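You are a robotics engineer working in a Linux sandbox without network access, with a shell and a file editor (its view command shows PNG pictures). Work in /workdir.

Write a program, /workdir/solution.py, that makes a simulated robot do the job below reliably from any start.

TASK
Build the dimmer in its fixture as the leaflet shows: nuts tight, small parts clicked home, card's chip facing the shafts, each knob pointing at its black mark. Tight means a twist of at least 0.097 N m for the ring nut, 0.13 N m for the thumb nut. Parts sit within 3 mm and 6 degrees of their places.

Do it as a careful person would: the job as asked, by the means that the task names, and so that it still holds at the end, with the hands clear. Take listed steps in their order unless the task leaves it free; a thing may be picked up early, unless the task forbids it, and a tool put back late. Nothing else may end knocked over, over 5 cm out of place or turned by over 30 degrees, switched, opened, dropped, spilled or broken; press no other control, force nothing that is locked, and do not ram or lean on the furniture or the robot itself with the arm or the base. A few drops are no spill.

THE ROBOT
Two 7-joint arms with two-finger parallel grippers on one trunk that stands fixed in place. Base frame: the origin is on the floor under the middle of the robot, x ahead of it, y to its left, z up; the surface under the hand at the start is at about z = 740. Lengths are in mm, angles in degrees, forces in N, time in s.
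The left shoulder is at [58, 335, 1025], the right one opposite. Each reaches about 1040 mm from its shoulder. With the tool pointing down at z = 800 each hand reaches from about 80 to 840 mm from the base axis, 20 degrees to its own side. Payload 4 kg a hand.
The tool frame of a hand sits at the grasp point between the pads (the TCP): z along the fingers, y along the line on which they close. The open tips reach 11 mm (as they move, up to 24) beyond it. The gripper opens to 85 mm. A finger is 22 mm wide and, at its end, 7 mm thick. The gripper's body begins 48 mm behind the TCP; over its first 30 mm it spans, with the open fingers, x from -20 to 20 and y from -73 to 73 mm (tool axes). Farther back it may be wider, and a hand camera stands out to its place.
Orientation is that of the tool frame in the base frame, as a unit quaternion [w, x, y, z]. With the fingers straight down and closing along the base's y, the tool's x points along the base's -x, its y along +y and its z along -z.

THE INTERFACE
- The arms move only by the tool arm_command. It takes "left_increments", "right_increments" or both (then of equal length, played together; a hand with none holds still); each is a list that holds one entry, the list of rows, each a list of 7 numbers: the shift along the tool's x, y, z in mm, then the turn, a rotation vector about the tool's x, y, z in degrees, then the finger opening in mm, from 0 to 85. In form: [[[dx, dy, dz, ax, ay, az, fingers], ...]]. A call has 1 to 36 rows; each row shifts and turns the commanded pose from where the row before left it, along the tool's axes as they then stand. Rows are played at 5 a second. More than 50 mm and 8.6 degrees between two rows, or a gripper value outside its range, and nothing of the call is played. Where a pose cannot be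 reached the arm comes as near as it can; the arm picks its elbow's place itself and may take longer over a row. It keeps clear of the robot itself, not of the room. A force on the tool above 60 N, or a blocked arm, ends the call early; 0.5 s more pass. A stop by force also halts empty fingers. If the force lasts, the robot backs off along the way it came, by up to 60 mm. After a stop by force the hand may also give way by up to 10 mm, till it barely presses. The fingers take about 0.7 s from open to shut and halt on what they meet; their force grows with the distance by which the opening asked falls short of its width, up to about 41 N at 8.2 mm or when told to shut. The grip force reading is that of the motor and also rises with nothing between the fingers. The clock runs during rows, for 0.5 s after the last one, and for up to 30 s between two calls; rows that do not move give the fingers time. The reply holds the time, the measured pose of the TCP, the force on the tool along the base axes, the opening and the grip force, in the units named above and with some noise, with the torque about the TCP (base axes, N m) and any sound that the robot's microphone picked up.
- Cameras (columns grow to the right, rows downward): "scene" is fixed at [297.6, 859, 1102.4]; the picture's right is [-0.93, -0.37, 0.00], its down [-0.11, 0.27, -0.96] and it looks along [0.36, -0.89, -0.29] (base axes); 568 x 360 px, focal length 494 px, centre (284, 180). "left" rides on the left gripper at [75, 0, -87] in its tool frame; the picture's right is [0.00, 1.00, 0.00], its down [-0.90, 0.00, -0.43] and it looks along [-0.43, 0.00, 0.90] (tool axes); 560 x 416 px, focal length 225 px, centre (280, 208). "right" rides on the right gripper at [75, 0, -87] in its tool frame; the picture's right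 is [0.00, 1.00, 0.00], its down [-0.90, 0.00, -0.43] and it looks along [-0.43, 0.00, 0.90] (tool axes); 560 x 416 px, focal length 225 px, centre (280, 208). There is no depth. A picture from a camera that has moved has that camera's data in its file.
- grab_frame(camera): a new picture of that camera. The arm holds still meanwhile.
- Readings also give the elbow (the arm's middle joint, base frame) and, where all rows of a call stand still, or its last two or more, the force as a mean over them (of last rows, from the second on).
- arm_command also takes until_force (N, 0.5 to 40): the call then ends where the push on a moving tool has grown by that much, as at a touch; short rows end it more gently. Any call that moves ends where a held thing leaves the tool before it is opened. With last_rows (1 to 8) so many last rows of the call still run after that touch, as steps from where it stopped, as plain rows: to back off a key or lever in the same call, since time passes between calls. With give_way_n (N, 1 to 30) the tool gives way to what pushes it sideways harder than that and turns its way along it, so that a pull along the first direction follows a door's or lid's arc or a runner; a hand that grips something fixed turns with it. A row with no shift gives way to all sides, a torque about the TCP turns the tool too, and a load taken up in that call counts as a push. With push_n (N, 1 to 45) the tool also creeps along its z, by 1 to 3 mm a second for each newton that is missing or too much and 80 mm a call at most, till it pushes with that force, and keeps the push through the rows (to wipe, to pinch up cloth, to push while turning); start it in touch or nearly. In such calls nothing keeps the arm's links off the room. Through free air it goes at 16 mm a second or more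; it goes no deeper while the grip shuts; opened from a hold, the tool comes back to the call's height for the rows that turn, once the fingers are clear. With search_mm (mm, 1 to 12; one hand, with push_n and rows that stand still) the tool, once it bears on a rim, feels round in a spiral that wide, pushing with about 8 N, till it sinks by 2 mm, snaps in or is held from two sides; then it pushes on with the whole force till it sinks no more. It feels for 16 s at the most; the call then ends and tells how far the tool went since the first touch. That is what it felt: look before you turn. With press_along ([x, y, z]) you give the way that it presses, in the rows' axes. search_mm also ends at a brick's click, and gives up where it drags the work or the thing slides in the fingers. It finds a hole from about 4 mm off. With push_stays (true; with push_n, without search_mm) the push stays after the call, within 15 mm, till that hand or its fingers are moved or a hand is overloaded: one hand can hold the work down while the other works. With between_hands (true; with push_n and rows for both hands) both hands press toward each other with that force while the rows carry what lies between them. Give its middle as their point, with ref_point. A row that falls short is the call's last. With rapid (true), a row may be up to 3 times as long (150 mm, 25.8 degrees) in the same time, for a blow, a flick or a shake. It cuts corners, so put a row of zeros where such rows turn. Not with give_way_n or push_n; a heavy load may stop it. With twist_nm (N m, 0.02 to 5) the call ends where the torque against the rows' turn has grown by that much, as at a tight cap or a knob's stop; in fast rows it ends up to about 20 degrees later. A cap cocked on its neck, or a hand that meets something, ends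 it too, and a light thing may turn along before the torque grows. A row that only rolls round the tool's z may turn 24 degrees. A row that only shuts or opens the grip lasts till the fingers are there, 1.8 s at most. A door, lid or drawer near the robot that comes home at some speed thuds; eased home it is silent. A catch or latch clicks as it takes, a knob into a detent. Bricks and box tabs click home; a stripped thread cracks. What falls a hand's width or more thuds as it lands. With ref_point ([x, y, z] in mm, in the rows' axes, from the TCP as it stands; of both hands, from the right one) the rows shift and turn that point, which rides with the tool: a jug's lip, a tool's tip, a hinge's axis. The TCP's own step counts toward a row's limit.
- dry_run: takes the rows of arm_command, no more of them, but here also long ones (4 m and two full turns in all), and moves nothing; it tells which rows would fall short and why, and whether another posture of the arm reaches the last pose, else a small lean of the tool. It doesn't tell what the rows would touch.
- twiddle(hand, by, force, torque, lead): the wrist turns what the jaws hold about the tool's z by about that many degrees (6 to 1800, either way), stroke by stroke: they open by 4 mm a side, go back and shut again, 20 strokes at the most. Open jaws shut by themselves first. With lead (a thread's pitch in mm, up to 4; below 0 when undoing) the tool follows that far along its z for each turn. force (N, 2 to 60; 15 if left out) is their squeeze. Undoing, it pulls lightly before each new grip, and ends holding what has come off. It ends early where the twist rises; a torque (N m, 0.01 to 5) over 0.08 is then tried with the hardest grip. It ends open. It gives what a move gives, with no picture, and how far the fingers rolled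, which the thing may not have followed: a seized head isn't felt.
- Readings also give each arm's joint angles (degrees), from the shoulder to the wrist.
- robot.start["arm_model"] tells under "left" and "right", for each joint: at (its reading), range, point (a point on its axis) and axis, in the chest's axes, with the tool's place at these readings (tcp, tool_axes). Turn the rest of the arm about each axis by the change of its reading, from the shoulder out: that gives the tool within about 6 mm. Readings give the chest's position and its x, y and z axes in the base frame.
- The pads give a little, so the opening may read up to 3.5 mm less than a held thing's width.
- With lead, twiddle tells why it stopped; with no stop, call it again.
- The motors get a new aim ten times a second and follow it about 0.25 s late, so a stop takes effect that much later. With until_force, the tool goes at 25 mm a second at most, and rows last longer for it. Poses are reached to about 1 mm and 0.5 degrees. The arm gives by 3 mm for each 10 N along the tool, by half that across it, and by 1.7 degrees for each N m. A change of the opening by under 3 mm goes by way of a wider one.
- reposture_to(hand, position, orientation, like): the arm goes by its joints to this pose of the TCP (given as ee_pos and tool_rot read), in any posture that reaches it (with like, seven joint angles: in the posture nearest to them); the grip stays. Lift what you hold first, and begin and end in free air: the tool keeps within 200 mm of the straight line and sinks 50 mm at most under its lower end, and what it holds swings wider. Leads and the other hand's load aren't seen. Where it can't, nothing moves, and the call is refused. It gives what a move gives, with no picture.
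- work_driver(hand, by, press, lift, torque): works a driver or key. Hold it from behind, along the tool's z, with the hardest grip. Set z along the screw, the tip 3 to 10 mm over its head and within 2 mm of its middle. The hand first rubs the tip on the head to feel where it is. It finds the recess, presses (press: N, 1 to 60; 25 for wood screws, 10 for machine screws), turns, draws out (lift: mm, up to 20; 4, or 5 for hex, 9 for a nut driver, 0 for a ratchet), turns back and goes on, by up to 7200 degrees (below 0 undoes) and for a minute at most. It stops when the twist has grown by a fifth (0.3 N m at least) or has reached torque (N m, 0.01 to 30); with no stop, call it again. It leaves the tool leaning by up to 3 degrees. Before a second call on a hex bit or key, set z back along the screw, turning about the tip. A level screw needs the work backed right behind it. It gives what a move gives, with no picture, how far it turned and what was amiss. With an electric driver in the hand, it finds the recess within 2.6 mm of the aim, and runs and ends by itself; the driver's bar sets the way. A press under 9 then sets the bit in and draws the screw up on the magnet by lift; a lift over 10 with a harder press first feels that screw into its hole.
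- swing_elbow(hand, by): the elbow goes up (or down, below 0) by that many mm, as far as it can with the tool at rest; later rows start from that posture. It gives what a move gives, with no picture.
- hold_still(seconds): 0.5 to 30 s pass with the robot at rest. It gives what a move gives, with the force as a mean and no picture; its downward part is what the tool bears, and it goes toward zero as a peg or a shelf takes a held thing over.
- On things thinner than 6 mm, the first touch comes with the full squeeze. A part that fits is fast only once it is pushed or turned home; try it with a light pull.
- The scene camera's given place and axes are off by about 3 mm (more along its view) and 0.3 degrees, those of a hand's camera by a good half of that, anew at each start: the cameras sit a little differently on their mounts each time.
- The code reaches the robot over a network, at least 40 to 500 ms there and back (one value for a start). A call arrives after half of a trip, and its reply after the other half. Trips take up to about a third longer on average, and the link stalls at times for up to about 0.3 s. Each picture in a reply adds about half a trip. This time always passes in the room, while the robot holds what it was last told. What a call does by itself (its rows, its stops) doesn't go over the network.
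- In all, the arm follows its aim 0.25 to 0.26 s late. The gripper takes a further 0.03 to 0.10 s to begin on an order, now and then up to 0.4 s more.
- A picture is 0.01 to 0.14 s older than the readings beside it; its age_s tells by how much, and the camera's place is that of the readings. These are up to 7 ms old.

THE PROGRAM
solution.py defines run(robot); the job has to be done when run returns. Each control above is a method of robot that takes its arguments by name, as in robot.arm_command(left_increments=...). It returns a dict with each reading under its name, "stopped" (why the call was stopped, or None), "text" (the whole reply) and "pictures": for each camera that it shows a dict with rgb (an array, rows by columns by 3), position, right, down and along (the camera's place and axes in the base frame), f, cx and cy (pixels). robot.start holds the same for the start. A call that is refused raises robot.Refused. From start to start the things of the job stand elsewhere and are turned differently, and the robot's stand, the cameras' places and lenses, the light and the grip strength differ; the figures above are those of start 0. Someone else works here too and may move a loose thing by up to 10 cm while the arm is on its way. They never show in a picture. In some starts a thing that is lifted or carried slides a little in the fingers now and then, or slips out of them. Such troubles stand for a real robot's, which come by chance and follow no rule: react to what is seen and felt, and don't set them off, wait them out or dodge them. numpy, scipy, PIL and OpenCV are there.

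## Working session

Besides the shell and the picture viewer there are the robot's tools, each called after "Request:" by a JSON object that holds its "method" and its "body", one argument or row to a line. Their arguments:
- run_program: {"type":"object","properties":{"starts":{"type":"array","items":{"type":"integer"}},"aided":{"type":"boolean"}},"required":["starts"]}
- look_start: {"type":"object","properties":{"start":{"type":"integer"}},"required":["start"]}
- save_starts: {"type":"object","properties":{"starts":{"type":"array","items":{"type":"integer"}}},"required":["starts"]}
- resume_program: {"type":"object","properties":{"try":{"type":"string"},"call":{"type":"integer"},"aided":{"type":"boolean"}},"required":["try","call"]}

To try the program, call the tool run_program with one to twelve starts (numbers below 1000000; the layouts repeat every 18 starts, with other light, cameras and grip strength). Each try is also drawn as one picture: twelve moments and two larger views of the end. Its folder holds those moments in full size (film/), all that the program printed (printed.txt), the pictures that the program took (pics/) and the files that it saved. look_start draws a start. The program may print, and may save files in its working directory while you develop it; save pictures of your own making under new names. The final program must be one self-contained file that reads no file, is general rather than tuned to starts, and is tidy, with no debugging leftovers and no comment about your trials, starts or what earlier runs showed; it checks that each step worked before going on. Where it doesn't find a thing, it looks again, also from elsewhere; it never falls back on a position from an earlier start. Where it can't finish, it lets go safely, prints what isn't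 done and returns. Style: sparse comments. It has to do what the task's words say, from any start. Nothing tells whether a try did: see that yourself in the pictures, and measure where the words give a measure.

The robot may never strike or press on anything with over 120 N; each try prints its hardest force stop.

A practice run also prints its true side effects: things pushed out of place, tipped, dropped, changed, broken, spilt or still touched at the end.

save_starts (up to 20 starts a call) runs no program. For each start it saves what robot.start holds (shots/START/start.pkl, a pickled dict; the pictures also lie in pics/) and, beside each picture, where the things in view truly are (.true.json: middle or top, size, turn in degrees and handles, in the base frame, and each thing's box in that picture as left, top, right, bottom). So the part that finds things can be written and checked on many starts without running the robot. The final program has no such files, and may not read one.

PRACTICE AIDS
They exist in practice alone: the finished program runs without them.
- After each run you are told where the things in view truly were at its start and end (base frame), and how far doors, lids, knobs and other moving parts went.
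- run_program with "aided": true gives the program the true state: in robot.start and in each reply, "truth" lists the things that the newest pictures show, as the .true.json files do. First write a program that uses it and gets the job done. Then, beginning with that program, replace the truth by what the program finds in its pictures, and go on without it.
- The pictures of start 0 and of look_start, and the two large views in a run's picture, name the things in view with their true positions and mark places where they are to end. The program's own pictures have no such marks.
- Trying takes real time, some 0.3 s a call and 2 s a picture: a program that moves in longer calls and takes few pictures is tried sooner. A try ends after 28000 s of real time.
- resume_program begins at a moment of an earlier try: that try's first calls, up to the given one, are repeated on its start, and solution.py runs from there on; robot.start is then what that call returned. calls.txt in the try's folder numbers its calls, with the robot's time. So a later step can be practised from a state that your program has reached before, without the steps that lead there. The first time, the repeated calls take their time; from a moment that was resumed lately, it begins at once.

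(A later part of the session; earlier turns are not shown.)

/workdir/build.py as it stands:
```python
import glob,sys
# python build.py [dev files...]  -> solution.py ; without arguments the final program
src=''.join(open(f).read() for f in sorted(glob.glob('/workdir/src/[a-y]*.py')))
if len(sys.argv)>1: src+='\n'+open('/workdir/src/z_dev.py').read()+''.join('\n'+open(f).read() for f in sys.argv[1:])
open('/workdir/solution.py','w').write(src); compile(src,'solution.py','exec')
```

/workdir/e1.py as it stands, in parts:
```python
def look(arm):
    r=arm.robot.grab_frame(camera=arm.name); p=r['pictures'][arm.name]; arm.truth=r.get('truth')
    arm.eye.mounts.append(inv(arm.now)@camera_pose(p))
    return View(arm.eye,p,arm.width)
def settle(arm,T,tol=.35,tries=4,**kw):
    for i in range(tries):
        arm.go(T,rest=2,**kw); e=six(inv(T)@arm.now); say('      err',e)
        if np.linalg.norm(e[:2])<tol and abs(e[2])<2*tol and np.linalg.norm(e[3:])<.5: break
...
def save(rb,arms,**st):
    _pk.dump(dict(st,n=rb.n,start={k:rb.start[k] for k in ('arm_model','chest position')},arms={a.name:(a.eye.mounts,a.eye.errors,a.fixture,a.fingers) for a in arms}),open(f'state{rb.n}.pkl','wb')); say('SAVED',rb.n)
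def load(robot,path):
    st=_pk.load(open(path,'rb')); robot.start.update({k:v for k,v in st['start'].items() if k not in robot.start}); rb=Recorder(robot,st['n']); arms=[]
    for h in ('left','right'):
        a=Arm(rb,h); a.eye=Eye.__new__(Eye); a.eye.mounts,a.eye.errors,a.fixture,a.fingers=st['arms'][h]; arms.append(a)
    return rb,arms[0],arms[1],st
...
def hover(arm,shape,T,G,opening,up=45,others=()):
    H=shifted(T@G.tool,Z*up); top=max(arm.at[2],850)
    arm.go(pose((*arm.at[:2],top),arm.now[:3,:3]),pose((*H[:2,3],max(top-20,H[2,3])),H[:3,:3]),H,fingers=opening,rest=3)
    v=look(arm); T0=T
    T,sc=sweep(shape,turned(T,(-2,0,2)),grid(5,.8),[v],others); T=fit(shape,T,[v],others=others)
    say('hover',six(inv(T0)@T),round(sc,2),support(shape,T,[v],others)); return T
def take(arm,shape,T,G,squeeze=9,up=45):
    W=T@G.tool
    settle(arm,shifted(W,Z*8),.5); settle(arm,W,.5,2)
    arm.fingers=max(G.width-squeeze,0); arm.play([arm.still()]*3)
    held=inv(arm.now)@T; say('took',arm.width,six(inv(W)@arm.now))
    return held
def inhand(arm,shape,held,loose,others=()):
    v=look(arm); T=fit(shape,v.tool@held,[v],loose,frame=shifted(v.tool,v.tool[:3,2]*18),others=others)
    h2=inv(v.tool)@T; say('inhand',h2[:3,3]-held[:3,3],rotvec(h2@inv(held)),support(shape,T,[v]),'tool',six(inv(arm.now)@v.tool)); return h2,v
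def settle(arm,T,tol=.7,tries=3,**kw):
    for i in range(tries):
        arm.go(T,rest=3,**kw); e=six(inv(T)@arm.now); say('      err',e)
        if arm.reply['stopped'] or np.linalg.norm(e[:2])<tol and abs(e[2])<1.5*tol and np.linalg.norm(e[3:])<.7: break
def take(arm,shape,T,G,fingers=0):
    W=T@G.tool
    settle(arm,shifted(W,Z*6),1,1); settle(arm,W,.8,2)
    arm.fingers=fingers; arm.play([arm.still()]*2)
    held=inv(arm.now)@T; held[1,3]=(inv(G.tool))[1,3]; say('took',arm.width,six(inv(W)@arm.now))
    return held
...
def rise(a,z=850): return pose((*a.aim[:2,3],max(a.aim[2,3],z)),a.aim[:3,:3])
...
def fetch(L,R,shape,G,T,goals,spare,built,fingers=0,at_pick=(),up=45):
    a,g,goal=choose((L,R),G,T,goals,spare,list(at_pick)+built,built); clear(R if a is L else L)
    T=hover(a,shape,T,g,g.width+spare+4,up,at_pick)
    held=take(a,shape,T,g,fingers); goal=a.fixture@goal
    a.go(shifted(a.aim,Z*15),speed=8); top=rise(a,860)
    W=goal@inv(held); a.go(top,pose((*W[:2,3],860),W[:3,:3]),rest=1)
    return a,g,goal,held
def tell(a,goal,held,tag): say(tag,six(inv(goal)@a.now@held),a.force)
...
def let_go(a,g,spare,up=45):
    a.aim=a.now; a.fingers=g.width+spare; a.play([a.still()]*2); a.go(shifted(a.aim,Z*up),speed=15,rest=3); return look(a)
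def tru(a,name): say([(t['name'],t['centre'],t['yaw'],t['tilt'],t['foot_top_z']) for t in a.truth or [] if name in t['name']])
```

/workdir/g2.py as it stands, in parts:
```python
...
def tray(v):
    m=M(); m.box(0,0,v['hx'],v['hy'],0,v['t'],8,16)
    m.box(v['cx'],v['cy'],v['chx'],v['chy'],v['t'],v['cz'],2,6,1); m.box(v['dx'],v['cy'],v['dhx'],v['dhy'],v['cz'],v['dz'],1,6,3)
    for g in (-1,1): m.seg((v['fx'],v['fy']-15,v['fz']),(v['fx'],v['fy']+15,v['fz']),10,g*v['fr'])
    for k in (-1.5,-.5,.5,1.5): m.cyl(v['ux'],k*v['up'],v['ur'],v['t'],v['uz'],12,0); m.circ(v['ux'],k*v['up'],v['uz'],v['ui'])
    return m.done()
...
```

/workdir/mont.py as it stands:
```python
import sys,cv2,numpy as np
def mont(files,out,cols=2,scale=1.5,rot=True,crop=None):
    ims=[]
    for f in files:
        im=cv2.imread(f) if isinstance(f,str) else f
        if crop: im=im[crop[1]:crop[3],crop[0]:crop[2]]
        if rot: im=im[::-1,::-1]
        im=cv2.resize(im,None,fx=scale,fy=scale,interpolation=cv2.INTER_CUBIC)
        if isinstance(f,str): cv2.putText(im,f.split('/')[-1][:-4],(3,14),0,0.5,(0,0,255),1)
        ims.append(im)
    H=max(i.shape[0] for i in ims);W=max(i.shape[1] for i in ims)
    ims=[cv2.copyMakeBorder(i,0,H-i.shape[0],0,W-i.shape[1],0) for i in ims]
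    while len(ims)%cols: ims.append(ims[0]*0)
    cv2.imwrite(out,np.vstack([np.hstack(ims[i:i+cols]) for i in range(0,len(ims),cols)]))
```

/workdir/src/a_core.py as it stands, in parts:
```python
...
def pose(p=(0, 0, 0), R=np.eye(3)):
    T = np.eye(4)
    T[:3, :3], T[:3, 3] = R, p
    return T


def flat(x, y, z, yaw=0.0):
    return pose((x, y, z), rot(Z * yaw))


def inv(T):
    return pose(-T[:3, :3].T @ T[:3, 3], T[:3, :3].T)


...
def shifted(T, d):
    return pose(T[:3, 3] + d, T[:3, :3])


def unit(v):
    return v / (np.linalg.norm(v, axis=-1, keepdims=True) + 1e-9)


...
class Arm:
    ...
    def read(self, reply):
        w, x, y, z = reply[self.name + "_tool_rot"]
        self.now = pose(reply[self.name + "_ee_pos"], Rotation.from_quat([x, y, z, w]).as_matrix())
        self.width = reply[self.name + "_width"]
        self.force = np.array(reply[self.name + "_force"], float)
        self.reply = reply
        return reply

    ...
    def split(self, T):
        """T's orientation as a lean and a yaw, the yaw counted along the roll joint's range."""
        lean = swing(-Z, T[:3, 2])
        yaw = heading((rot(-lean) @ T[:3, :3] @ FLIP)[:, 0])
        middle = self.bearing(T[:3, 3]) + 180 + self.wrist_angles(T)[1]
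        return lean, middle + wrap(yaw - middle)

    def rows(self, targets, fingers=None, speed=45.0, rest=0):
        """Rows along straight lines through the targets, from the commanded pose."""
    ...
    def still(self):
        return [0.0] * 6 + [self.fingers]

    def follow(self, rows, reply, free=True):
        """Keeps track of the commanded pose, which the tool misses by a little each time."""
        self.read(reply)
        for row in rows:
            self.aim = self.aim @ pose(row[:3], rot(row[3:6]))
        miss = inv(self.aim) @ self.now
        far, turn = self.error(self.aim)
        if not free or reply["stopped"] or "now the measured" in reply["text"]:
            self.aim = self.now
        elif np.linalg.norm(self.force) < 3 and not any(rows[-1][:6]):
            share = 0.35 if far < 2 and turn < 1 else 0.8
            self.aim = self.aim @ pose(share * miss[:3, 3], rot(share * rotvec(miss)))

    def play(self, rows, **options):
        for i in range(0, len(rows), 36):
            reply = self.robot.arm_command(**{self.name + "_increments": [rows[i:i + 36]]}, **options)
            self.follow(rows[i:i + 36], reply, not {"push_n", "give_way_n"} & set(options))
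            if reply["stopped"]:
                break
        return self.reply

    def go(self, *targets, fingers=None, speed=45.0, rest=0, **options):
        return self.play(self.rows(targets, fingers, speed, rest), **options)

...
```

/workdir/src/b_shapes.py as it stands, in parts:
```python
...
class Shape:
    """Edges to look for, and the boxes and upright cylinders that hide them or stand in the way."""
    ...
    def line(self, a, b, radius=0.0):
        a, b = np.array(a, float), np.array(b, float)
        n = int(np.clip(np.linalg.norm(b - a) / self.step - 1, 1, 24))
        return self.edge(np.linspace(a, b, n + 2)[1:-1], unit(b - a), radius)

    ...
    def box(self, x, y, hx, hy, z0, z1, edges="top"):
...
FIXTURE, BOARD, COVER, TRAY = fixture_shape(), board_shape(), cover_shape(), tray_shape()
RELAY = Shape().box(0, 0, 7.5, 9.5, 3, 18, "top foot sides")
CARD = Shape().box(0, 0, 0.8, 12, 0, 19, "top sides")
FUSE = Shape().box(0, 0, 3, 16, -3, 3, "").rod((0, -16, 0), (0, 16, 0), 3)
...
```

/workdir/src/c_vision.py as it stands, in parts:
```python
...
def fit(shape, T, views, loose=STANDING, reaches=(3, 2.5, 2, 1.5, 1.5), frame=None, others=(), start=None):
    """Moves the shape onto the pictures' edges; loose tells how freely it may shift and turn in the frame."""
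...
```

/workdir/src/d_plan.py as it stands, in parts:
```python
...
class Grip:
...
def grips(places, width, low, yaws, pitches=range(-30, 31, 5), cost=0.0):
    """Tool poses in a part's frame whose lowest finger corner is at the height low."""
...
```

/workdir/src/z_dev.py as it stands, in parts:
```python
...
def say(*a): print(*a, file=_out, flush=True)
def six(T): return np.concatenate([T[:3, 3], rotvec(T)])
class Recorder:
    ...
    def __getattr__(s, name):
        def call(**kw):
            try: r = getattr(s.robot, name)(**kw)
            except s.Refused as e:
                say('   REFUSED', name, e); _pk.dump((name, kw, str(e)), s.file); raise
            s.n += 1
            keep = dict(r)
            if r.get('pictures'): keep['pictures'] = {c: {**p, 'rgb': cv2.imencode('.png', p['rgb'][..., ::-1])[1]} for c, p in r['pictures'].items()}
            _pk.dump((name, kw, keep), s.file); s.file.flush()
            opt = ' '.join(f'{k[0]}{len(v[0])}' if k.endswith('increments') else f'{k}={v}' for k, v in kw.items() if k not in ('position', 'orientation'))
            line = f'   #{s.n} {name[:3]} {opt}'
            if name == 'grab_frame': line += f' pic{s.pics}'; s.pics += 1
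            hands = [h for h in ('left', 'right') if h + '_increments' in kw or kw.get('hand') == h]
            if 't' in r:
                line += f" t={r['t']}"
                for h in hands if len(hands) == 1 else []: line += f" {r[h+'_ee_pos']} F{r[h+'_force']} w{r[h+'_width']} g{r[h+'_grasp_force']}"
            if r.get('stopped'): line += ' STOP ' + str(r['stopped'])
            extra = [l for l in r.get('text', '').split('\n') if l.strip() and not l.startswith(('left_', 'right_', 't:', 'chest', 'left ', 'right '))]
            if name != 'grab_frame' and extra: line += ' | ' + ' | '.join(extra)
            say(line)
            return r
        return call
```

```bash
cd /workdir && cut -c1-330 runs/008_start12/out.txt; tail -2 runs/008_start12/calls.txt; cat > pm.py <<'EOF'
import sys,glob
from mont import mont
# pm.py run first last [cols] [scale] [crop]
f=sorted(glob.glob(f'/workdir/runs/{sys.argv[1]}/pics/*.png')); f=[x for x in f if not x.split('/')[-1].startswith('000')]
sel=eval('f['+sys.argv[2]+']') if ':' in sys.argv[2] else [f[int(i)] for i in sys.argv[2].split(',')]
crop=eval(sys.argv[5]) if len(sys.argv)>5 else None
mont(sel,'/workdir/v/a.png',cols=int(sys.argv[3]),scale=float(sys.argv[4]),rot=False,crop=crop); print(len(f))
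EOF
python pm.py 008_start12 -12: 4 2.6 "(195,150,365,300)"
```

```text
plan 10.0 right yaw 234 180 w 19 pitch 0.0
   #46 arm l11 t=82.4 [467.8, 439.1, 902.5] F[-1.5, 0.2, 0.1] w27.6 g0.0
   #47 arm r12 t=86.2 [467.2, -266.6, 822.4] F[0.0, 0.6, -0.1] w29.4 g0.0
   #48 gra camera=right pic0
hover [ 0.84 -0.59 -0.    0.    0.   -0.92] 0.4 (np.float64(0.8092097708037773), 55)
   #49 arm r4 t=88.6 [466.9, -265.6, 782.1] F[0.0, 0.8, -0.2] w29.4 g0.0
      err [ 0.01 -0.09 -0.09 -0.15  0.31  0.  ]
   #50 arm r4 t=90.3 [467.0, -265.5, 775.9] F[0.1, 0.1, -0.4] w29.4 g0.1
      err [ 0.15 -0.07  0.11  0.31  0.15  0.  ]
   #51 arm r2 t=91.9 [466.9, -265.5, 775.9] F[0.2, 0.3, 0.8] w18.9 g41.7
took 18.9 [ 0.09 -0.15  0.11  0.31  0.15  0.  ]
   #52 arm r2 t=93.2 [466.6, -265.2, 792.0] F[-0.5, -0.5, 0.1] w18.9 g40.5
   #53 arm r12 t=96.7 [603.9, 80.5, 859.9] F[-0.4, -0.5, -0.9] w18.9 g40.8
   #54 arm r4 t=98.3 [603.2, 79.0, 817.3] F[0.4, -0.4, 0.3] w18.9 g41.5
      err [-0.74  0.7  -0.83 -0.14 -0.13 -0.22]
   #55 arm r4 t=100.0 [604.0, 79.4, 817.6] F[0.4, 0.4, -0.6] w18.9 g40.7
      err [ 0.06  0.3  -1.13 -0.14 -0.13 -0.22]
   #56 arm r4 t=101.6 [603.9, 79.3, 817.5] F[-0.7, -0.1, 0.2] w18.9 g40.8
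      err [-0.04  0.4  -1.03 -0.14 -0.13 -0.22]
   #57 gra camera=right pic1
inhand [-0.79  0.03  0.  ] [ 0.   -0.   -0.39] (np.float64(0.7305415246207014), 24) tool [ 1.04 -0.44  0.09  0.09  0.02  0.05]
   #58 arm r4 t=103.9 [604.1, 80.6, 806.6] F[0.4, -0.3, -1.0] w18.9 g41.1
      err [ 0.16 -0.9  -0.12  0.32 -0.01  0.24]
   #59 arm r4 t=105.6 [604.2, 80.5, 806.5] F[-0.7, 0.5, 0.2] w18.9 g41.3
      err [ 0.26 -0.79 -0.02  0.32 -0.01  0.24]
   #60 arm r4 t=107.2 [604.2, 79.6, 806.3] F[-0.2, 0.9, 0.0] w18.9 g40.8
      err [ 0.26  0.11  0.17 -0.14 -0.12  0.36]
SAVED 60
   #61 arm r14 until_force=5 t=109.3 [604.4, 79.9, 803.1] F[0.2, 0.1, -0.1] w18.9 g40.5 STOP stopped in row 6 (right hand): the force on the tool changed by as much as was asked; the commanded pose now lies on the row's line, as far along as the tool got | stopped in row 6 (right hand): the force on the tool changed by as much a
press 5 [ 0.37  0.12  8.62 -0.14  0.13 -0.36] [ 0.2  0.1 -0.1]
   #62 arm r2 t=110.7 [604.1, 79.8, 803.2] F[0.0, 1.5, 0.0] w18.9 g40.4
  rest [0.07 0.16 8.73 0.09 0.13 0.1 ] [0.  1.5 0. ]
   #63 arm r12 until_force=8 t=112.8 [604.4, 80.0, 801.3] F[-0.3, 0.5, 0.9] w18.9 g40.7 STOP stopped in row 7 (right hand): the force on the tool changed by as much as was asked; the commanded pose now lies on the row's line, as far along as the tool got | stopped in row 7 (right hand): the force on the tool changed by as much a
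press 8 [ 0.37  0.29  6.83 -0.03  0.13 -0.01] [-0.3  0.5  0.9]
   #64 arm r2 t=114.1 [604.4, 80.1, 801.3] F[0.2, -1.0, -0.1] w18.9 g41.1
  rest [ 0.37  0.39  6.82 -0.03  0.13 -0.01] [ 0.2 -1.  -0.1]
   #65 arm r10 until_force=10 t=116.3 [604.5, 80.1, 800.2] F[0.3, 0.7, -2.2] w18.9 g41.5 STOP stopped in row 7 (right hand): the force on the tool changed by as much as was asked; the commanded pose now lies on the row's line, as far along as the tool got | heard: snap | stopped in row 7 (right hand): the force on the tool chang
press 10 [ 0.47  0.39  5.73 -0.03  0.13 -0.01] [ 0.3  0.7 -2.2]
   #66 arm r2 t=117.6 [604.5, 80.1, 800.6] F[-0.1, -0.1, -1.7] w18.9 g40.8
  rest [ 0.47  0.39  6.13 -0.03  0.13 -0.01] [-0.1 -0.1 -1.7]
   #67 gra camera=right pic2
[('blue relay', [604.0, 80.0, 774.0], -90.0, 0, [765.0, 783.0])]
   #68 arm r2 t=119.6 [604.2, 79.7, 801.2] F[-1.0, 0.5, -0.5] w24.7 g0.2
   #69 arm r6 t=121.7 [603.3, 79.4, 846.4] F[0.8, -0.7, -0.5] w24.7 g0.1
   #70 gra camera=right pic3
[('blue relay', [604.0, 80.0, 772.0], -90.0, 1, [763.0, 781.0])]
SAVED 70
plan 6.1 right yaw 270 270 w 4 pitch 0.0
   #71 arm r18 t=126.9 [616.2, -184.4, 825.7] F[-0.3, -0.2, 1.6] w14.8 g0.1
   #72 gra camera=right pic4
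hover [ 0.87  0.29 -0.    0.    0.   -1.62] 0.59 (np.float64(0.7687258835120173), 44)
   #73 arm r4 t=129.2 [615.3, -184.0, 787.7] F[0.3, -0.9, -0.5] w14.8 g0.1
      err [ 0.69 -0.59 -1.07 -0.08 -0.08  0.  ]
   #74 arm r4 t=130.8 [615.3, -184.4, 781.3] F[1.1, 0.0, -0.7] w14.8 g0.1
      err [ 0.29 -0.58 -0.67 -0.08 -0.08  0.  ]
   #75 arm r2 t=132.5 [614.5, -184.2, 781.0] F[-2.8, -1.1, -0.2] w3.6 g36.1
took 3.6 [ 0.47 -1.39 -0.37  0.08 -0.08 -0.16]
   #76 arm r2 t=133.7 [615.8, -185.5, 795.6] F[-0.5, -0.4, -0.4] w3.6 g36.7
   #77 arm r9 t=136.4 [602.5, 42.3, 860.8] F[0.5, -0.1, 0.3] w3.6 g36.7
   #78 arm r4 t=138.1 [603.1, 40.4, 819.5] F[-0.4, -0.2, -0.3] w3.6 g36.5
      err [ 0.04 -0.73  1.03 -0.19  0.1  -0.1 ]
   #79 arm r4 t=139.7 [604.1, 40.3, 819.2] F[-0.8, 0.2, 0.2] w3.6 g36.5
      err [-0.07  0.27  1.33 -0.19  0.1  -0.1 ]
   #80 arm r4 t=141.4 [604.1, 39.2, 820.2] F[0.3, -0.8, 0.1] w3.6 g36.5
      err [-1.17  0.26  0.33 -0.19  0.1  -0.1 ]
   #81 gra camera=right pic5
inhand [-0.47  0.53  0.  ] [-0.   0.   1.7] (np.float64(0.7028999329133897), 46) tool [ 0.03  0.6  -0.05  0.01  0.01 -0.02]
   #82 arm r4 t=143.5 [604.2, 40.4, 808.0] F[0.2, -0.3, -0.4] w3.6 g36.5
      err [ 0.03  0.37  0.53  0.38 -0.3  -0.1 ]
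SAVED 82
   #83 arm r12 until_force=5 t=146.0 [605.9, 39.4, 804.1] F[-0.3, 0.5, 0.9] w3.6 g36.4 STOP stopped in row 8 (right hand): the force on the tool changed by as much as was asked; the commanded pose now lies on the row's line, as far along as the tool got | stopped in row 8 (right hand): the force on the tool changed by as much as
press 5 [ 1.93 -1.15  5.57 -0.3   0.22  0.02] [-0.3  0.5  0.9]
   #84 arm r2 t=147.2 [605.8, 39.4, 804.1] F[-0.7, -0.9, 0.6] w3.6 g36.5
  rest [ 1.83 -1.15  5.57 -0.3   0.22  0.02] [-0.7 -0.9  0.6]
   #85 arm r10 until_force=8 t=150.1 [605.1, 39.4, 798.2] F[0.4, 0.2, 1.3] w3.6 g36.1 STOP stopped in row 10 (right hand): the force on the tool changed by as much as was asked; the commanded pose now lies on the row's line, as far along as the tool got | stopped in row 10 (right hand): the force on the tool changed by as much a
press 8 [ 1.6  -0.9  -0.33  0.1  -0.51 -0.06] [0.4 0.2 1.3]
   #86 arm r2 t=151.4 [605.1, 39.2, 798.3] F[2.6, 0.0, 0.6] w3.6 g36.6
  rest [ 1.34 -1.15 -0.23  0.02 -0.11 -0.14] [2.6 0.  0.6]
   #87 arm r6 until_force=10 t=153.6 [605.2, 40.3, 798.0] F[3.2, -0.2, 1.5] w3.6 g36.4 STOP stopped in row 6 (right hand): the force on the tool changed by as much as was asked; the commanded pose now lies on the row's line, as far along as the tool got | stopped in row 6 (right hand): the force on the tool changed by as much as
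press 10 [ 1.43 -0.05 -0.53  0.02 -0.11 -0.14] [ 3.2 -0.2  1.5]
   #88 arm r2 t=154.9 [605.1, 39.9, 798.2] F[2.6, 1.4, 0.6] w3.6 g36.0
  rest [ 1.34 -0.35 -0.33  0.18 -0.11 -0.14] [2.6 1.4 0.6]
   #89 gra camera=right pic6
[('red driver card', [605.0, 39.0, 771.0], -90.0, 2, [761.0, 781.0])]
   #90 arm r2 t=156.8 [604.1, 39.5, 797.4] F[-0.2, -0.3, 1.1] w10.7 g0.0
   #91 arm r6 t=158.9 [604.0, 38.6, 843.7] F[0.8, -1.2, 0.3] w10.7 g0.1
   #92 gra camera=right pic7
[('red driver card', [605.0, 39.0, 771.0], -90.0, 5, [761.0, 781.0])]
SAVED 92
plan 35.4 right yaw 180 180 w 32 pitch 0.0
   #93 arm r17 t=163.8 [614.1, -275.9, 821.6] F[0.1, 0.0, 0.2] w42.6 g0.1
   #94 gra camera=right pic8
hover [ 0.66 -0.78  0.   -0.    0.   -7.18] 0.51 (np.float64(0.5342804747756909), 10)
   #95 arm r4 t=166.2 [615.0, -276.2, 782.6] F[-0.1, 0.0, 0.4] w42.6 g0.0
      err [ 0.39  0.37 -0.19 -0.11  0.12 -0.18]
   #96 arm r4 t=167.8 [614.8, -276.1, 776.4] F[1.1, 0.4, 0.0] w42.6 g0.0
      err [ 0.18  0.3   0.01 -0.11  0.12 -0.18]
   #97 arm r2 t=169.3 [614.9, -275.1, 777.2] F[0.1, 2.4, 2.5] w32.4 g40.9
took 32.4 [ 0.16 -0.71 -0.79  0.13  0.22 -0.3 ]
   #98 arm r2 t=170.5 [614.4, -276.4, 790.4] F[-1.5, -0.2, 0.0] w32.4 g40.7
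   #99 arm r10 t=173.5 [602.7, 1.3, 858.9] F[-0.3, 0.1, 0.2] w32.4 g40.6
   #100 arm r5 t=175.4 [604.8, -0.6, 809.7] F[-0.3, -1.0, 0.3] w32.4 g41.0
      err [ 0.93  0.46  0.09 -0.19  0.26  0.08]
   #101 arm r4 t=177.0 [604.9, -0.6, 809.8] F[0.3, -0.3, -0.6] w32.4 g41.4
      err [ 1.03  0.46 -0.01 -0.19  0.26  0.08]
   #102 arm r4 t=178.7 [604.9, -0.6, 809.8] F[-0.4, 0.1, -0.5] w32.4 g40.5
      err [ 1.03  0.46 -0.01 -0.19  0.26  0.08]
   #103 gra camera=right pic9
inhand [ 0.  0. -0.] [ 0. -0.  0.] (np.float64(0.0), 0) tool [ 0.64 -0.27 -0.06  0.08 -0.1   0.04]
   #104 arm r4 t=181.0 [604.2, -0.4, 797.1] F[0.0, -0.9, 0.2] w32.4 g40.2
      err [ 0.33  0.26 -0.31 -0.08 -0.31  0.08]
SAVED 104
   #105 arm r11 until_force=5 t=183.2 [604.2, 0.2, 792.5] F[-0.8, 0.6, 0.3] w31.9 g40.3 STOP stopped in row 7 (right hand): the force on the tool changed by as much as was asked; the commanded pose now lies on the row's line, as far along as the tool got | stopped in row 7 (right hand): the force on the tool changed by as much a
press 5 [ 0.21  0.32  4.71 -0.08  0.31 -0.08] [-0.8  0.6  0.3]
   #106 arm r2 t=184.4 [604.1, 0.2, 792.5] F[-1.0, -0.7, -1.1] w31.9 g40.8
  rest [ 0.11  0.32  4.71 -0.08  0.31 -0.08] [-1.  -0.7 -1.1]
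   #107 arm r8 until_force=8 t=186.6 [603.8, 0.3, 791.9] F[-2.4, -1.2, -0.1] w31.9 g40.4 STOP stopped in row 6 (right hand): the force on the tool changed by as much as was asked; the commanded pose now lies on the row's line, as far along as the tool got | stopped in row 6 (right hand): the force on the tool changed by as much 
press 8 [-0.06  0.55  4.11  0.27 -0.03 -0.08] [-2.4 -1.2 -0.1]
   #108 arm r2 t=187.8 [603.8, 0.3, 791.9] F[-2.0, -1.1, 0.9] w31.9 g40.8
  rest [-0.06  0.55  4.11  0.27 -0.03 -0.08] [-2.  -1.1  0.9]
   #109 arm r7 until_force=10 t=190.0 [603.7, 0.5, 791.5] F[-0.6, -0.7, 0.9] w31.9 g40.6 STOP stopped in row 7 (right hand): the force on the tool changed by as much as was asked; the commanded pose now lies on the row's line, as far along as the tool got | stopped in row 7 (right hand): the force on the tool changed by as much 
press 10 [-0.16  0.57  3.71 -0.19 -0.04  0.26] [-0.6 -0.7  0.9]
   #110 arm r2 t=191.2 [603.7, 0.5, 791.5] F[-0.7, 0.0, 0.2] w31.9 g40.5
  rest [-0.16  0.57  3.71 -0.19 -0.04  0.26] [-0.7  0.   0.2]
   #111 gra camera=right pic10
[('ceramic fuse', [603.0, 0.0, 771.0], -89.0, 1, [768.0, 774.0])]
   #112 arm r2 t=193.4 [604.5, -0.8, 791.3] F[-0.6, 0.6, 0.7] w39.1 g0.1
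   #113 arm r6 t=195.5 [605.8, 0.0, 835.6] F[0.0, -0.3, -0.5] w39.1 g0.1
   #114 gra camera=right pic11
[('ceramic fuse', [603.0, 0.0, 771.0], -90.0, 2, [767.0, 774.0])]
SAVED 114
113 195.5 s arm_command
114 195.8 s grab_frame
13
```

View /workdir/v/a.png

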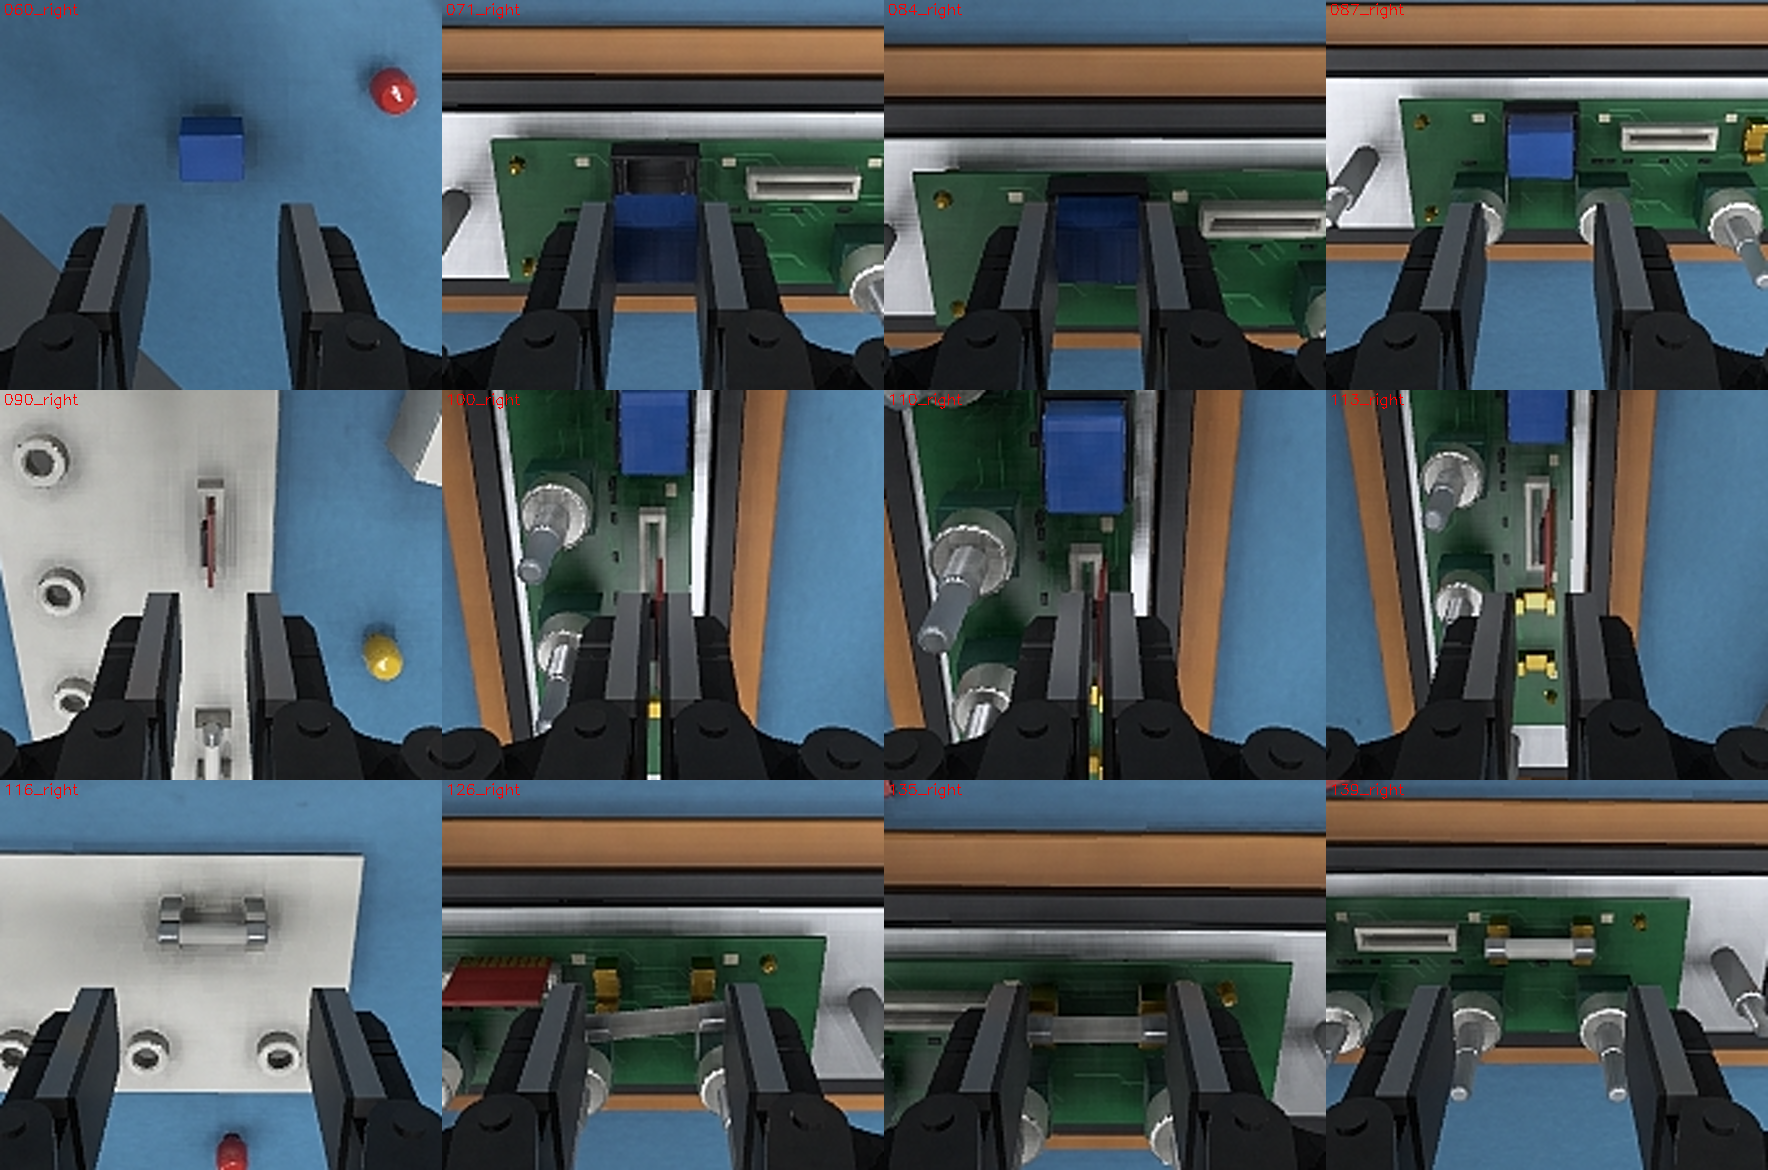

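```bash
cd /workdir && python - <<'EOF'
s=open('/workdir/src/a_core.py').read()
s=s.replace('''        if not free or reply["stopped"] or "now the measured" in reply["text"]:
            self.aim = self.now
''','''        if "on the row's line" in reply["text"] and any(rows[0][:3]):
            way = unit(np.array(rows[0][:3]))
            self.aim = self.aim @ pose(way * (way @ miss[:3, 3]))
        elif not free or reply["stopped"] or "now the measured" in reply["text"]:
            self.aim = self.now
''')
open('/workdir/src/a_core.py','w').write(s)
s=open('/workdir/src/z_dev.py').read()
s=s.replace("""if r.get('stopped'): line += ' STOP ' + str(r['stopped'])""","""if r.get('stopped'): line += ' STOP ' + str(r['stopped'])""").replace("""'left ', 'right '))]""","""'left ', 'right ')) and l != r.get('stopped') and l not in str(r.get('stopped'))]""")
s=s.replace("""            say(line)
""","""            say(line.replace('the force on the tool changed by as much as was asked', 'force').replace("; the commanded pose now lies on the row's line, as far along as the tool got", ' [line]').replace('; the commanded pose is now the measured one', ' [meas]').replace('stopped in ', '').replace(' (right hand)', '').replace(' (left hand)', ''))
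""")
open('/workdir/src/z_dev.py','w').write(s)
s=open('/workdir/src/b_shapes.py').read()
s=s.replace('''RELAY = Shape().box(0, 0, 7.5, 9.5, 3, 18, "top foot sides")''','''RELAY = Shape().box(0, 0, 7.5, 9.5, 0, 18, "top foot sides")''')
s=s.replace('''CARD = Shape().box(0, 0, 0.8, 12, 0, 19, "top sides")''','''CARD = Shape().box(0, 0, 0.8, 12, 0, 19, "top sides").box(-1.8, 0, 1, 6, 9, 17, "")''')
open('/workdir/src/b_shapes.py','w').write(s)
EOF
cat >> e1.py <<'EOF'
def probe(a,goal,held,top,low,offs,f=3):
    for d in offs:
        W=shifted(goal@inv(held),np.array([*d,0.])); a.go(shifted(W,Z*top),rest=3); e0=six(inv(goal)@a.now@held)[:3]
        a.go(shifted(W,Z*low),speed=1,until_force=f); say('PROBE',d,e0,'->',six(inv(goal)@a.now@held)[:3],a.force,bool(a.reply['stopped']))
        a.go(shifted(W,Z*top))
def shove(a,goal,held,depths):
    for d in depths:
        a.go(shifted(goal@inv(held),-Z*d),speed=1,rest=3); tell(a,goal,held,f'SHOVE {d}')
EOF
cat > e4.py <<'EOF'
def run(robot):
    rb,L,R,st=load(robot,'/workdir/runs/008_start12/state70.pkl'); tr=st['tr']; F=L.fixture
    built=[(FIXTURE,F),(BOARD,F@flat(0,0,20)),(RELAY,F@flat(13,40,23))]; tray=[(TRAY,F@flat(0,-270,0))]
    G=grips([(-1,0)],3.6,12,[90,270])
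    a,g,goal,held=fetch(L,R,CARD,G,flat(*tr['red driver card'][0][:3,3])@flat(1,0,0),[flat(13,0,21.6)],7,built,at_pick=tray)
    settle(a,shifted(goal@inv(held),Z*22)); inhand(a,CARD,held,(2,2,0,0,0,2))
    probe(a,goal,held,9,3.5,[(x,0) for x in (0,.6,1.2,-.6,-1.2)]+[(0,y) for y in (.8,1.6,-.8,-1.6)])
    settle(a,shifted(goal@inv(held),Z*9),.5); save(rb,(L,R),tr=tr,held=held,goal=goal,g=(g.tool,g.width),h=a.name)
    shove(a,goal,held,[-5,-3,-2,-1,0,1,2,3,4]); look(a); tru(a,'card')
    let_go(a,g,7); tru(a,'card'); save(rb,(L,R),tr=tr)
    G=grips([(0,0)],32,-2.5,[0,180])
    T=flat(*tr['ceramic fuse'][0][:2,3],755.3); g=G[1]; a=R
    TT=hover(a,TRAY,tray[0][1],Grip(inv(tray[0][1])@T@g.tool,32,0),42); T=TT@flat(24.5,-45,15.3); say(six(T))
    v=look(a); say('fuse',six(inv(T)@fit(FUSE,T,[v],(1,0,0,0,0,0))))
    held=take(a,FUSE,T,g); goal=a.fixture@flat(13,-40,26)
    a.go(shifted(a.aim,Z*15),speed=8); W=goal@inv(held); a.go(rise(a,860),pose((*W[:2,3],860),W[:3,:3]),rest=1)
    settle(a,shifted(goal@inv(held),Z*22)); inhand(a,FUSE,held,(2,2,0,0,0,2))
    settle(a,shifted(goal@inv(held),Z*9),.5); save(rb,(L,R),tr=tr,held=held,goal=goal,g=(g.tool,g.width),h=a.name)
    shove(a,goal,held,[-5,-3,-2,-1,0,1,2,3,4]); look(a); tru(a,'fuse')
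    let_go(a,g,5); tru(a,'fuse'); save(rb,(L,R),tr=tr)
EOF
python build.py e1.py e4.py
```

```text
(no output)
```

Request:
{"method": "resume_program", "body": {
  "try": "008_start12",
  "call": 70,
  "aided": true
}}

```text
start 12: the program ran to its end; ended at 263 s after 80 calls; force stops 0; side effects: dm board is still touched; picture: runs/009_start12/film.png
truly, at the start (base frame, mm): dimmer board middle [742.0, 259.0, 764.0], turned -90.0 degrees; dimmer cover middle [725.0, -58.0, 755.0], turned -105.0 degrees; blue relay middle [466.0, -266.0, 749.0], turned -36.0 degrees; red driver card middle [614.0, -185.0, 753.0], turned -90.0 degrees; ceramic fuse middle [614.0, -275.0, 755.0], turned -90.0 degrees; ring nut middle [594.0, 382.0, 744.0], turned -144.0 degrees; red knob middle [656.0, 254.0, 749.0], turned 162.0 degrees; red lamp lens middle [519.0, -282.0, 749.0], turned 134.0 degrees; ring nut middle [597.0, 274.0, 744.0], turned -61.0 degrees; yellow knob middle [731.0, 398.0, 749.0], turned 144.0 degrees; yellow lamp lens middle [673.0, -232.0, 749.0], turned -4.0 degrees; ring nut middle [568.0, 325.0, 744.0], turned -76.0 degrees; green knob middle [751.0, 117.0, 749.0], turned -156.0 degrees; green lamp lens middle [516.0, 121.0, 749.0], turned 127.0 degrees; ring nut middle [445.0, 123.0, 744.0], turned 101.0 degrees; blue knob middle [641.0, 338.0, 749.0], turned -132.0 degrees
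truly, at the end (base frame, mm): dimmer board middle [589.0, 40.0, 824.0], turned -90.0 degrees; dimmer cover middle [725.0, -58.0, 755.0], turned -105.0 degrees; blue relay middle [603.0, 80.0, 811.0], turned -90.0 degrees; red driver card middle [604.0, 41.0, 817.0], turned -90.0 degrees; ceramic fuse middle [615.0, -274.0, 755.0], turned -90.0 degrees; ring nut middle [594.0, 382.0, 744.0], turned -144.0 degrees; red knob middle [656.0, 254.0, 749.0], turned 162.0 degrees; red lamp lens middle [519.0, -282.0, 749.0], turned 134.0 degrees; ring nut middle [597.0, 274.0, 744.0], turned -61.0 degrees; yellow knob middle [731.0, 398.0, 749.0], turned 144.0 degrees; yellow lamp lens middle [673.0, -232.0, 749.0], turned -4.0 degrees; ring nut middle [568.0, 325.0, 744.0], turned -76.0 degrees; green knob middle [751.0, 117.0, 749.0], turned -156.0 degrees; green lamp lens middle [516.0, 121.0, 749.0], turned 127.0 degrees; ring nut middle [445.0, 123.0, 744.0], turned 101.0 degrees; blue knob middle [641.0, 338.0, 749.0], turned -132.0 degrees
```

```bash
cd /workdir && grep -av "^   #\|^      err" runs/009_start12/out.txt | cut -c1-200; grep -a "heard" runs/009_start12/out.txt | cut -c1-200;  python pm.py 009_start12 -9: 5 2.2 "(195,150,365,300)"
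```

```text
plan 8.8 right yaw 270 270 w 3.6 pitch 0.0
hover [ 0.87  0.14  0.    0.    0.   -1.81] 0.55 (np.float64(0.7302401351843998), 44)
took 3.4 [ 0.4  -0.78 -0.38 -0.08 -0.24 -0.19]
inhand [-0.55  0.23 -0.  ] [-0.    0.   -1.97] (np.float64(0.7428296555047437), 20) tool [-0.15  0.8  -0.15 -0.06  0.01  0.04]
PROBE (0, 0) [-0.07 -0.28  9.46] -> [ 1.43 -0.28  5.76] [ 0.  -0.3  0.7] True
PROBE (0.6, 0) [ 2.13 -1.38  9.57] -> [0.38 0.08 5.76] [0.1 0.2 0.7] True
PROBE (1.2, 0) [ 0.18 -0.02  8.76] -> [1.38 0.08 5.76] [-0.7  1.   0.3] True
PROBE (-0.6, 0) [-1.52  0.28  8.56] -> [-0.42  0.17  4.36] [ 0.9 -0.7 -0.5] True
PROBE (-1.2, 0) [-0.22  0.68  8.96] -> [-0.71  0.17  4.26] [-0.2  0.8 -0.7] False
PROBE (0, 0.8) [0.28 0.87 9.36] -> [0.68 1.06 5.77] [-0.1 -1.2  0.8] True
PROBE (0, 1.6) [0.58 2.07 8.66] -> [0.93 2.22 5.56] [-0.8  1.2  2.3] False
PROBE (0, -0.8) [ 0.34 -1.08  8.37] -> [ 1.04 -0.48  5.77] [0.7 0.1 1.3] True
PROBE (0, -1.6) [ 0.64 -1.38  9.07] -> [ 0.59 -2.04  5.57] [-0.3  0.   0.2] True
SAVED 108
SHOVE -5 [ 0.24  0.22  5.67 -0.14 -0.11  0.07] [0.5 0.2 2. ]
SHOVE -3 [ 0.24 -0.48  5.37 -0.14 -0.11  0.07] [-0.2  0.4  3.4]
SHOVE -2 [ 0.54 -0.28  5.27 -0.14 -0.11 -0.01] [-0.8 -0.8  4.7]
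SHOVE -1 [ 0.84  0.32  5.37 -0.14 -0.11 -0.01] [-0.7 -0.3  5.4]
SHOVE 0 [ 1.04  0.82  5.37 -0.14 -0.27 -0.01] [ 0.4 -0.4  7. ]
SHOVE 1 [ 1.19  0.87  5.17 -0.06 -0.35  0.07] [0.2 0.2 8.9]
SHOVE 2 [ 1.29  0.87  5.17 -0.06 -0.35  0.07] [-1.3 -0.1 10.2]
SHOVE 3 [ 1.59  1.07  5.17 -0.06 -0.35  0.07] [ 0.2 -0.3 10.8]
SHOVE 4 [ 2.14  1.42  5.07  0.02 -0.43  0.07] [-0.5 -0.5 12.7]
[('red driver card', [605.0, 41.0, 776.0], -90.0, 2, [767.0, 786.0])]
[('red driver card', [605.0, 41.0, 777.0], -90.0, 0, [768.0, 787.0])]
SAVED 121
hover [ 1.27 -0.66  0.   -0.    0.    0.01] 0.64 (np.float64(0.8049340281111547), 208)
[ 615.19 -275.08  755.03    0.04    0.01   -0.1 ]
fuse [ 0.  0.  0. -0. -0.  0.]
took 0.0 [-0.16 -0.21 -1.18  0.04  0.05  0.12]
inhand [0. 0. 0.] [-0. -0.  0.] (np.float64(0.0), 0) tool [-1.07  0.17  0.2  -0.05 -0.01 -0.03]
SAVED 137
SHOVE -5 [ 0.2   0.28  6.14 -0.02 -0.04 -0.  ] [1.  0.4 0.2]
SHOVE -3 [-0.1   0.67  2.94 -0.02 -0.04 -0.  ] [0.1 0.3 0. ]
SHOVE -2 [ 1.    0.57  2.14 -0.02 -0.04 -0.  ] [ 0.3 -0.3  0.8]
SHOVE -1 [ 0.2   0.87  1.74 -0.02 -0.04 -0.  ] [ 0.1 -0.2  2.3]
SHOVE 0 [ 0.    0.57  1.64 -0.02 -0.04 -0.  ] [0.4 0.8 3.7]
SHOVE 1 [ 0.    0.57  1.64 -0.02 -0.04 -0.  ] [-0.3 -0.4  4.5]
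SHOVE 2 [ 0.1   0.57  1.64 -0.02 -0.04 -0.  ] [0.  0.  6.7]
SHOVE 3 [ 0.1   0.57  1.64 -0.02 -0.04 -0.  ] [0.7 1.2 7. ]
SHOVE 4 [ 0.1   0.57  1.64 -0.02 -0.04 -0.  ] [ 0.7 -0.2  8.7]
[('ceramic fuse', [615.0, -274.0, 755.0], -90.0, 9, [752.0, 759.0])]
[('ceramic fuse', [615.0, -274.0, 755.0], -90.0, 9, [752.0, 759.0])]
SAVED 150
10
```

View /workdir/v/a.png

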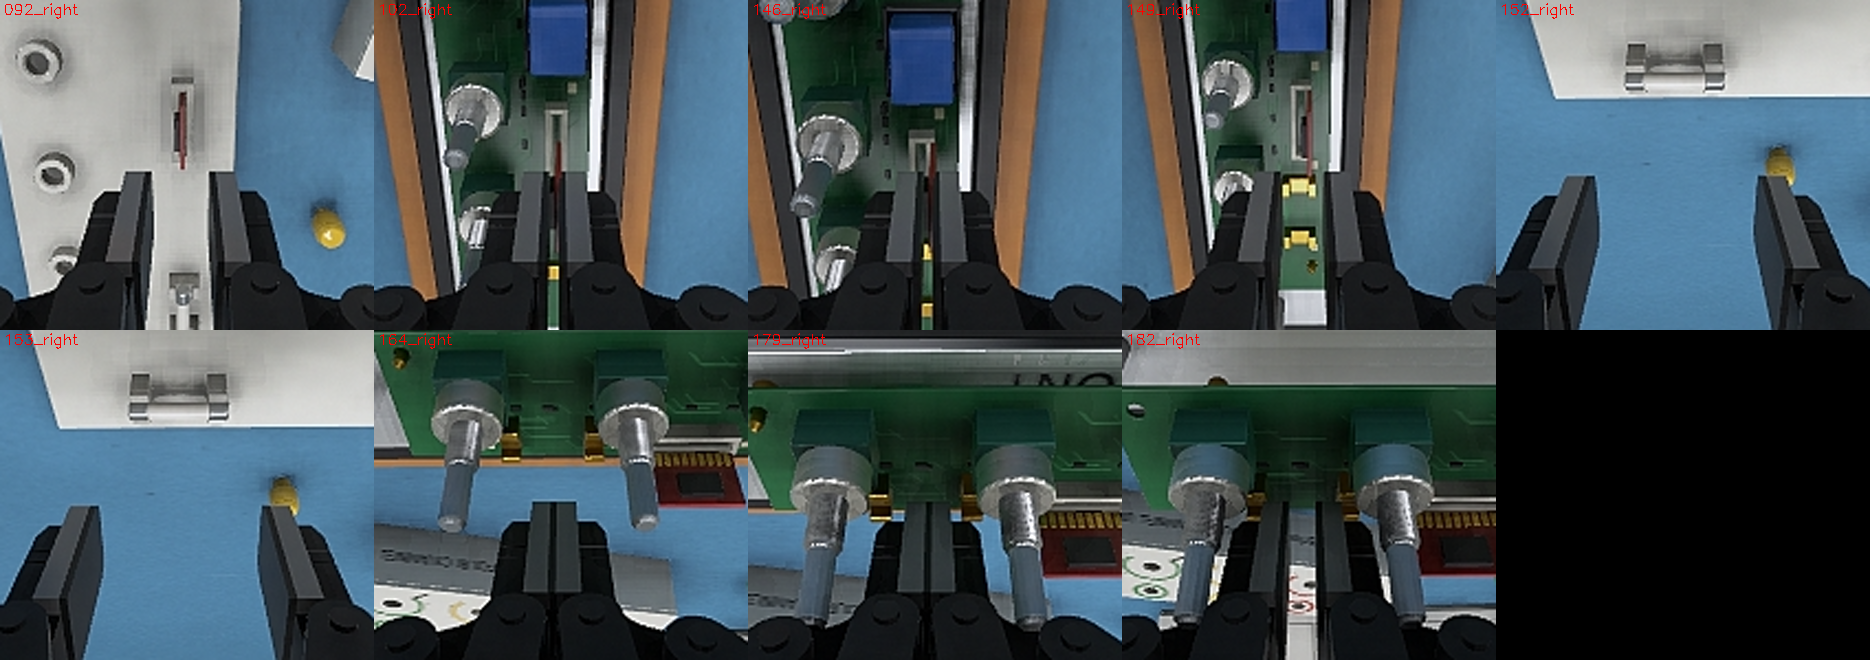

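```bash
cd /workdir && cat >> e1.py <<'EOF'
def search(a,goal,held,top,d,push,mm,n=3):
    W=shifted(goal@inv(held),np.array([*d,0.])); a.go(shifted(W,Z*top),rest=3); e0=six(inv(goal)@a.now@held)[:3]; t0=a.reply['t']
    a.play([a.still()]*n,push_n=push,search_mm=mm,press_along=list(map(float,-a.now[2,:3]))); say('SEARCH',d,e0,'->',six(inv(goal)@a.now@held),a.force,round(a.reply['t']-t0,1),a.reply['stopped'],[l for l in a.reply['text'].split('\n') if not l.startswith(('left','right','t:','chest'))])
def restore(robot,path):
    rb,L,R,st=load(robot,path); a=L if st.get('h')=='left' else R
    return rb,L,R,st['tr'],a,Grip(*st['g'],0) if 'g' in st else None,st.get('goal'),st.get('held')
EOF
cat > e4.py <<'EOF'
def run(robot):
    rb,L,R,tr,a,g,goal,held=restore(robot,'/workdir/runs/009_start12/state108.pkl'); F=L.fixture
    built=[(FIXTURE,F),(BOARD,F@flat(0,0,20)),(RELAY,F@flat(13,40,23))]; tray=[(TRAY,F@flat(0,-270,0))]
    for d in [(.6,0),(-1.7,0),(-.5,1.5),(.3,-1.5),(-.5,0),(-1.5,1)]:
        search(a,goal,held,8,d,4,2)
        z=six(inv(goal)@a.now@held)[2]
        if 'heard' in a.reply['text']: break
        a.go(shifted(a.aim,Z*(8-z)),speed=3)
    else: search(a,goal,held,8,(-.5,0),15,2)
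    look(a); tru(a,'card')
    let_go(a,g,7); tru(a,'card'); save(rb,(L,R),tr=tr)
    g=grips([(0,0)],32,-2.5,[180],[0])[0]
    T=flat(*tr['ceramic fuse'][0][:2,3],755.3); a=R
    TT=hover(a,TRAY,tray[0][1],Grip(inv(tray[0][1])@T@g.tool,32,0),42); T=TT@flat(24.5,-45,15.3); say(six(T))
    held=take(a,FUSE,T,g); goal=a.fixture@flat(13,-40,26)
    a.go(shifted(a.aim,Z*15),speed=8); W=goal@inv(held); a.go(rise(a,860),pose((*W[:2,3],860),W[:3,:3]),rest=1)
    settle(a,shifted(goal@inv(held),Z*22)); inhand(a,FUSE,held,(2,2,0,0,0,2))
    settle(a,shifted(goal@inv(held),Z*9),.5); save(rb,(L,R),tr=tr,held=held,goal=goal,g=(g.tool,g.width),h=a.name)
    shove(a,goal,held,[-5,-3,-1,1,3,5,7,9,11,13]); look(a); tru(a,'fuse')
    let_go(a,g,5); tru(a,'fuse'); save(rb,(L,R),tr=tr)
EOF
python build.py e1.py e4.py
```

```text
(no output)
```

Request:
{"method": "resume_program", "body": {
  "try": "009_start12",
  "call": 108,
  "aided": true
}}

```text
start 12: the program ran to its end; ended at 245 s after 33 calls; force stops 0; side effects: none; picture: runs/010_start12/film.png
truly, at the start (base frame, mm): dimmer board middle [742.0, 259.0, 764.0], turned -90.0 degrees; dimmer cover middle [725.0, -58.0, 755.0], turned -105.0 degrees; blue relay middle [466.0, -266.0, 749.0], turned -36.0 degrees; red driver card middle [614.0, -185.0, 753.0], turned -90.0 degrees; ceramic fuse middle [614.0, -275.0, 755.0], turned -90.0 degrees; ring nut middle [594.0, 382.0, 744.0], turned -144.0 degrees; red knob middle [656.0, 254.0, 749.0], turned 162.0 degrees; red lamp lens middle [519.0, -282.0, 749.0], turned 134.0 degrees; ring nut middle [597.0, 274.0, 744.0], turned -61.0 degrees; yellow knob middle [731.0, 398.0, 749.0], turned 144.0 degrees; yellow lamp lens middle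 [673.0, -232.0, 749.0], turned -4.0 degrees; ring nut middle [568.0, 325.0, 744.0], turned -76.0 degrees; green knob middle [751.0, 117.0, 749.0], turned -156.0 degrees; green lamp lens middle [516.0, 121.0, 749.0], turned 127.0 degrees; ring nut middle [445.0, 123.0, 744.0], turned 101.0 degrees; blue knob middle [641.0, 338.0, 749.0], turned -132.0 degrees
truly, at the end (base frame, mm): dimmer board middle [590.0, 41.0, 784.0], turned -90.0 degrees; dimmer cover middle [725.0, -58.0, 755.0], turned -105.0 degrees; blue relay middle [604.0, 81.0, 771.0], turned -90.0 degrees; red driver card middle [602.0, 41.0, 771.0], turned -90.0 degrees; ceramic fuse middle [602.0, 0.0, 770.0], turned -90.0 degrees; ring nut middle [594.0, 382.0, 744.0], turned -144.0 degrees; red knob middle [656.0, 254.0, 749.0], turned 162.0 degrees; red lamp lens middle [519.0, -282.0, 749.0], turned 134.0 degrees; ring nut middle [597.0, 274.0, 744.0], turned -61.0 degrees; yellow knob middle [731.0, 398.0, 749.0], turned 144.0 degrees; ring nut middle [568.0, 325.0, 744.0], turned -76.0 degrees; green knob middle [751.0, 117.0, 749.0], turned -156.0 degrees; ring nut middle [445.0, 123.0, 744.0], turned 101.0 degrees; blue knob middle [641.0, 338.0, 749.0], turned -132.0 degrees; thumb nut middle [428.0, 228.0, 746.0], turned 160.0 degrees; thumb nut middle [460.0, 269.0, 746.0], turned -143.0 degrees
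```

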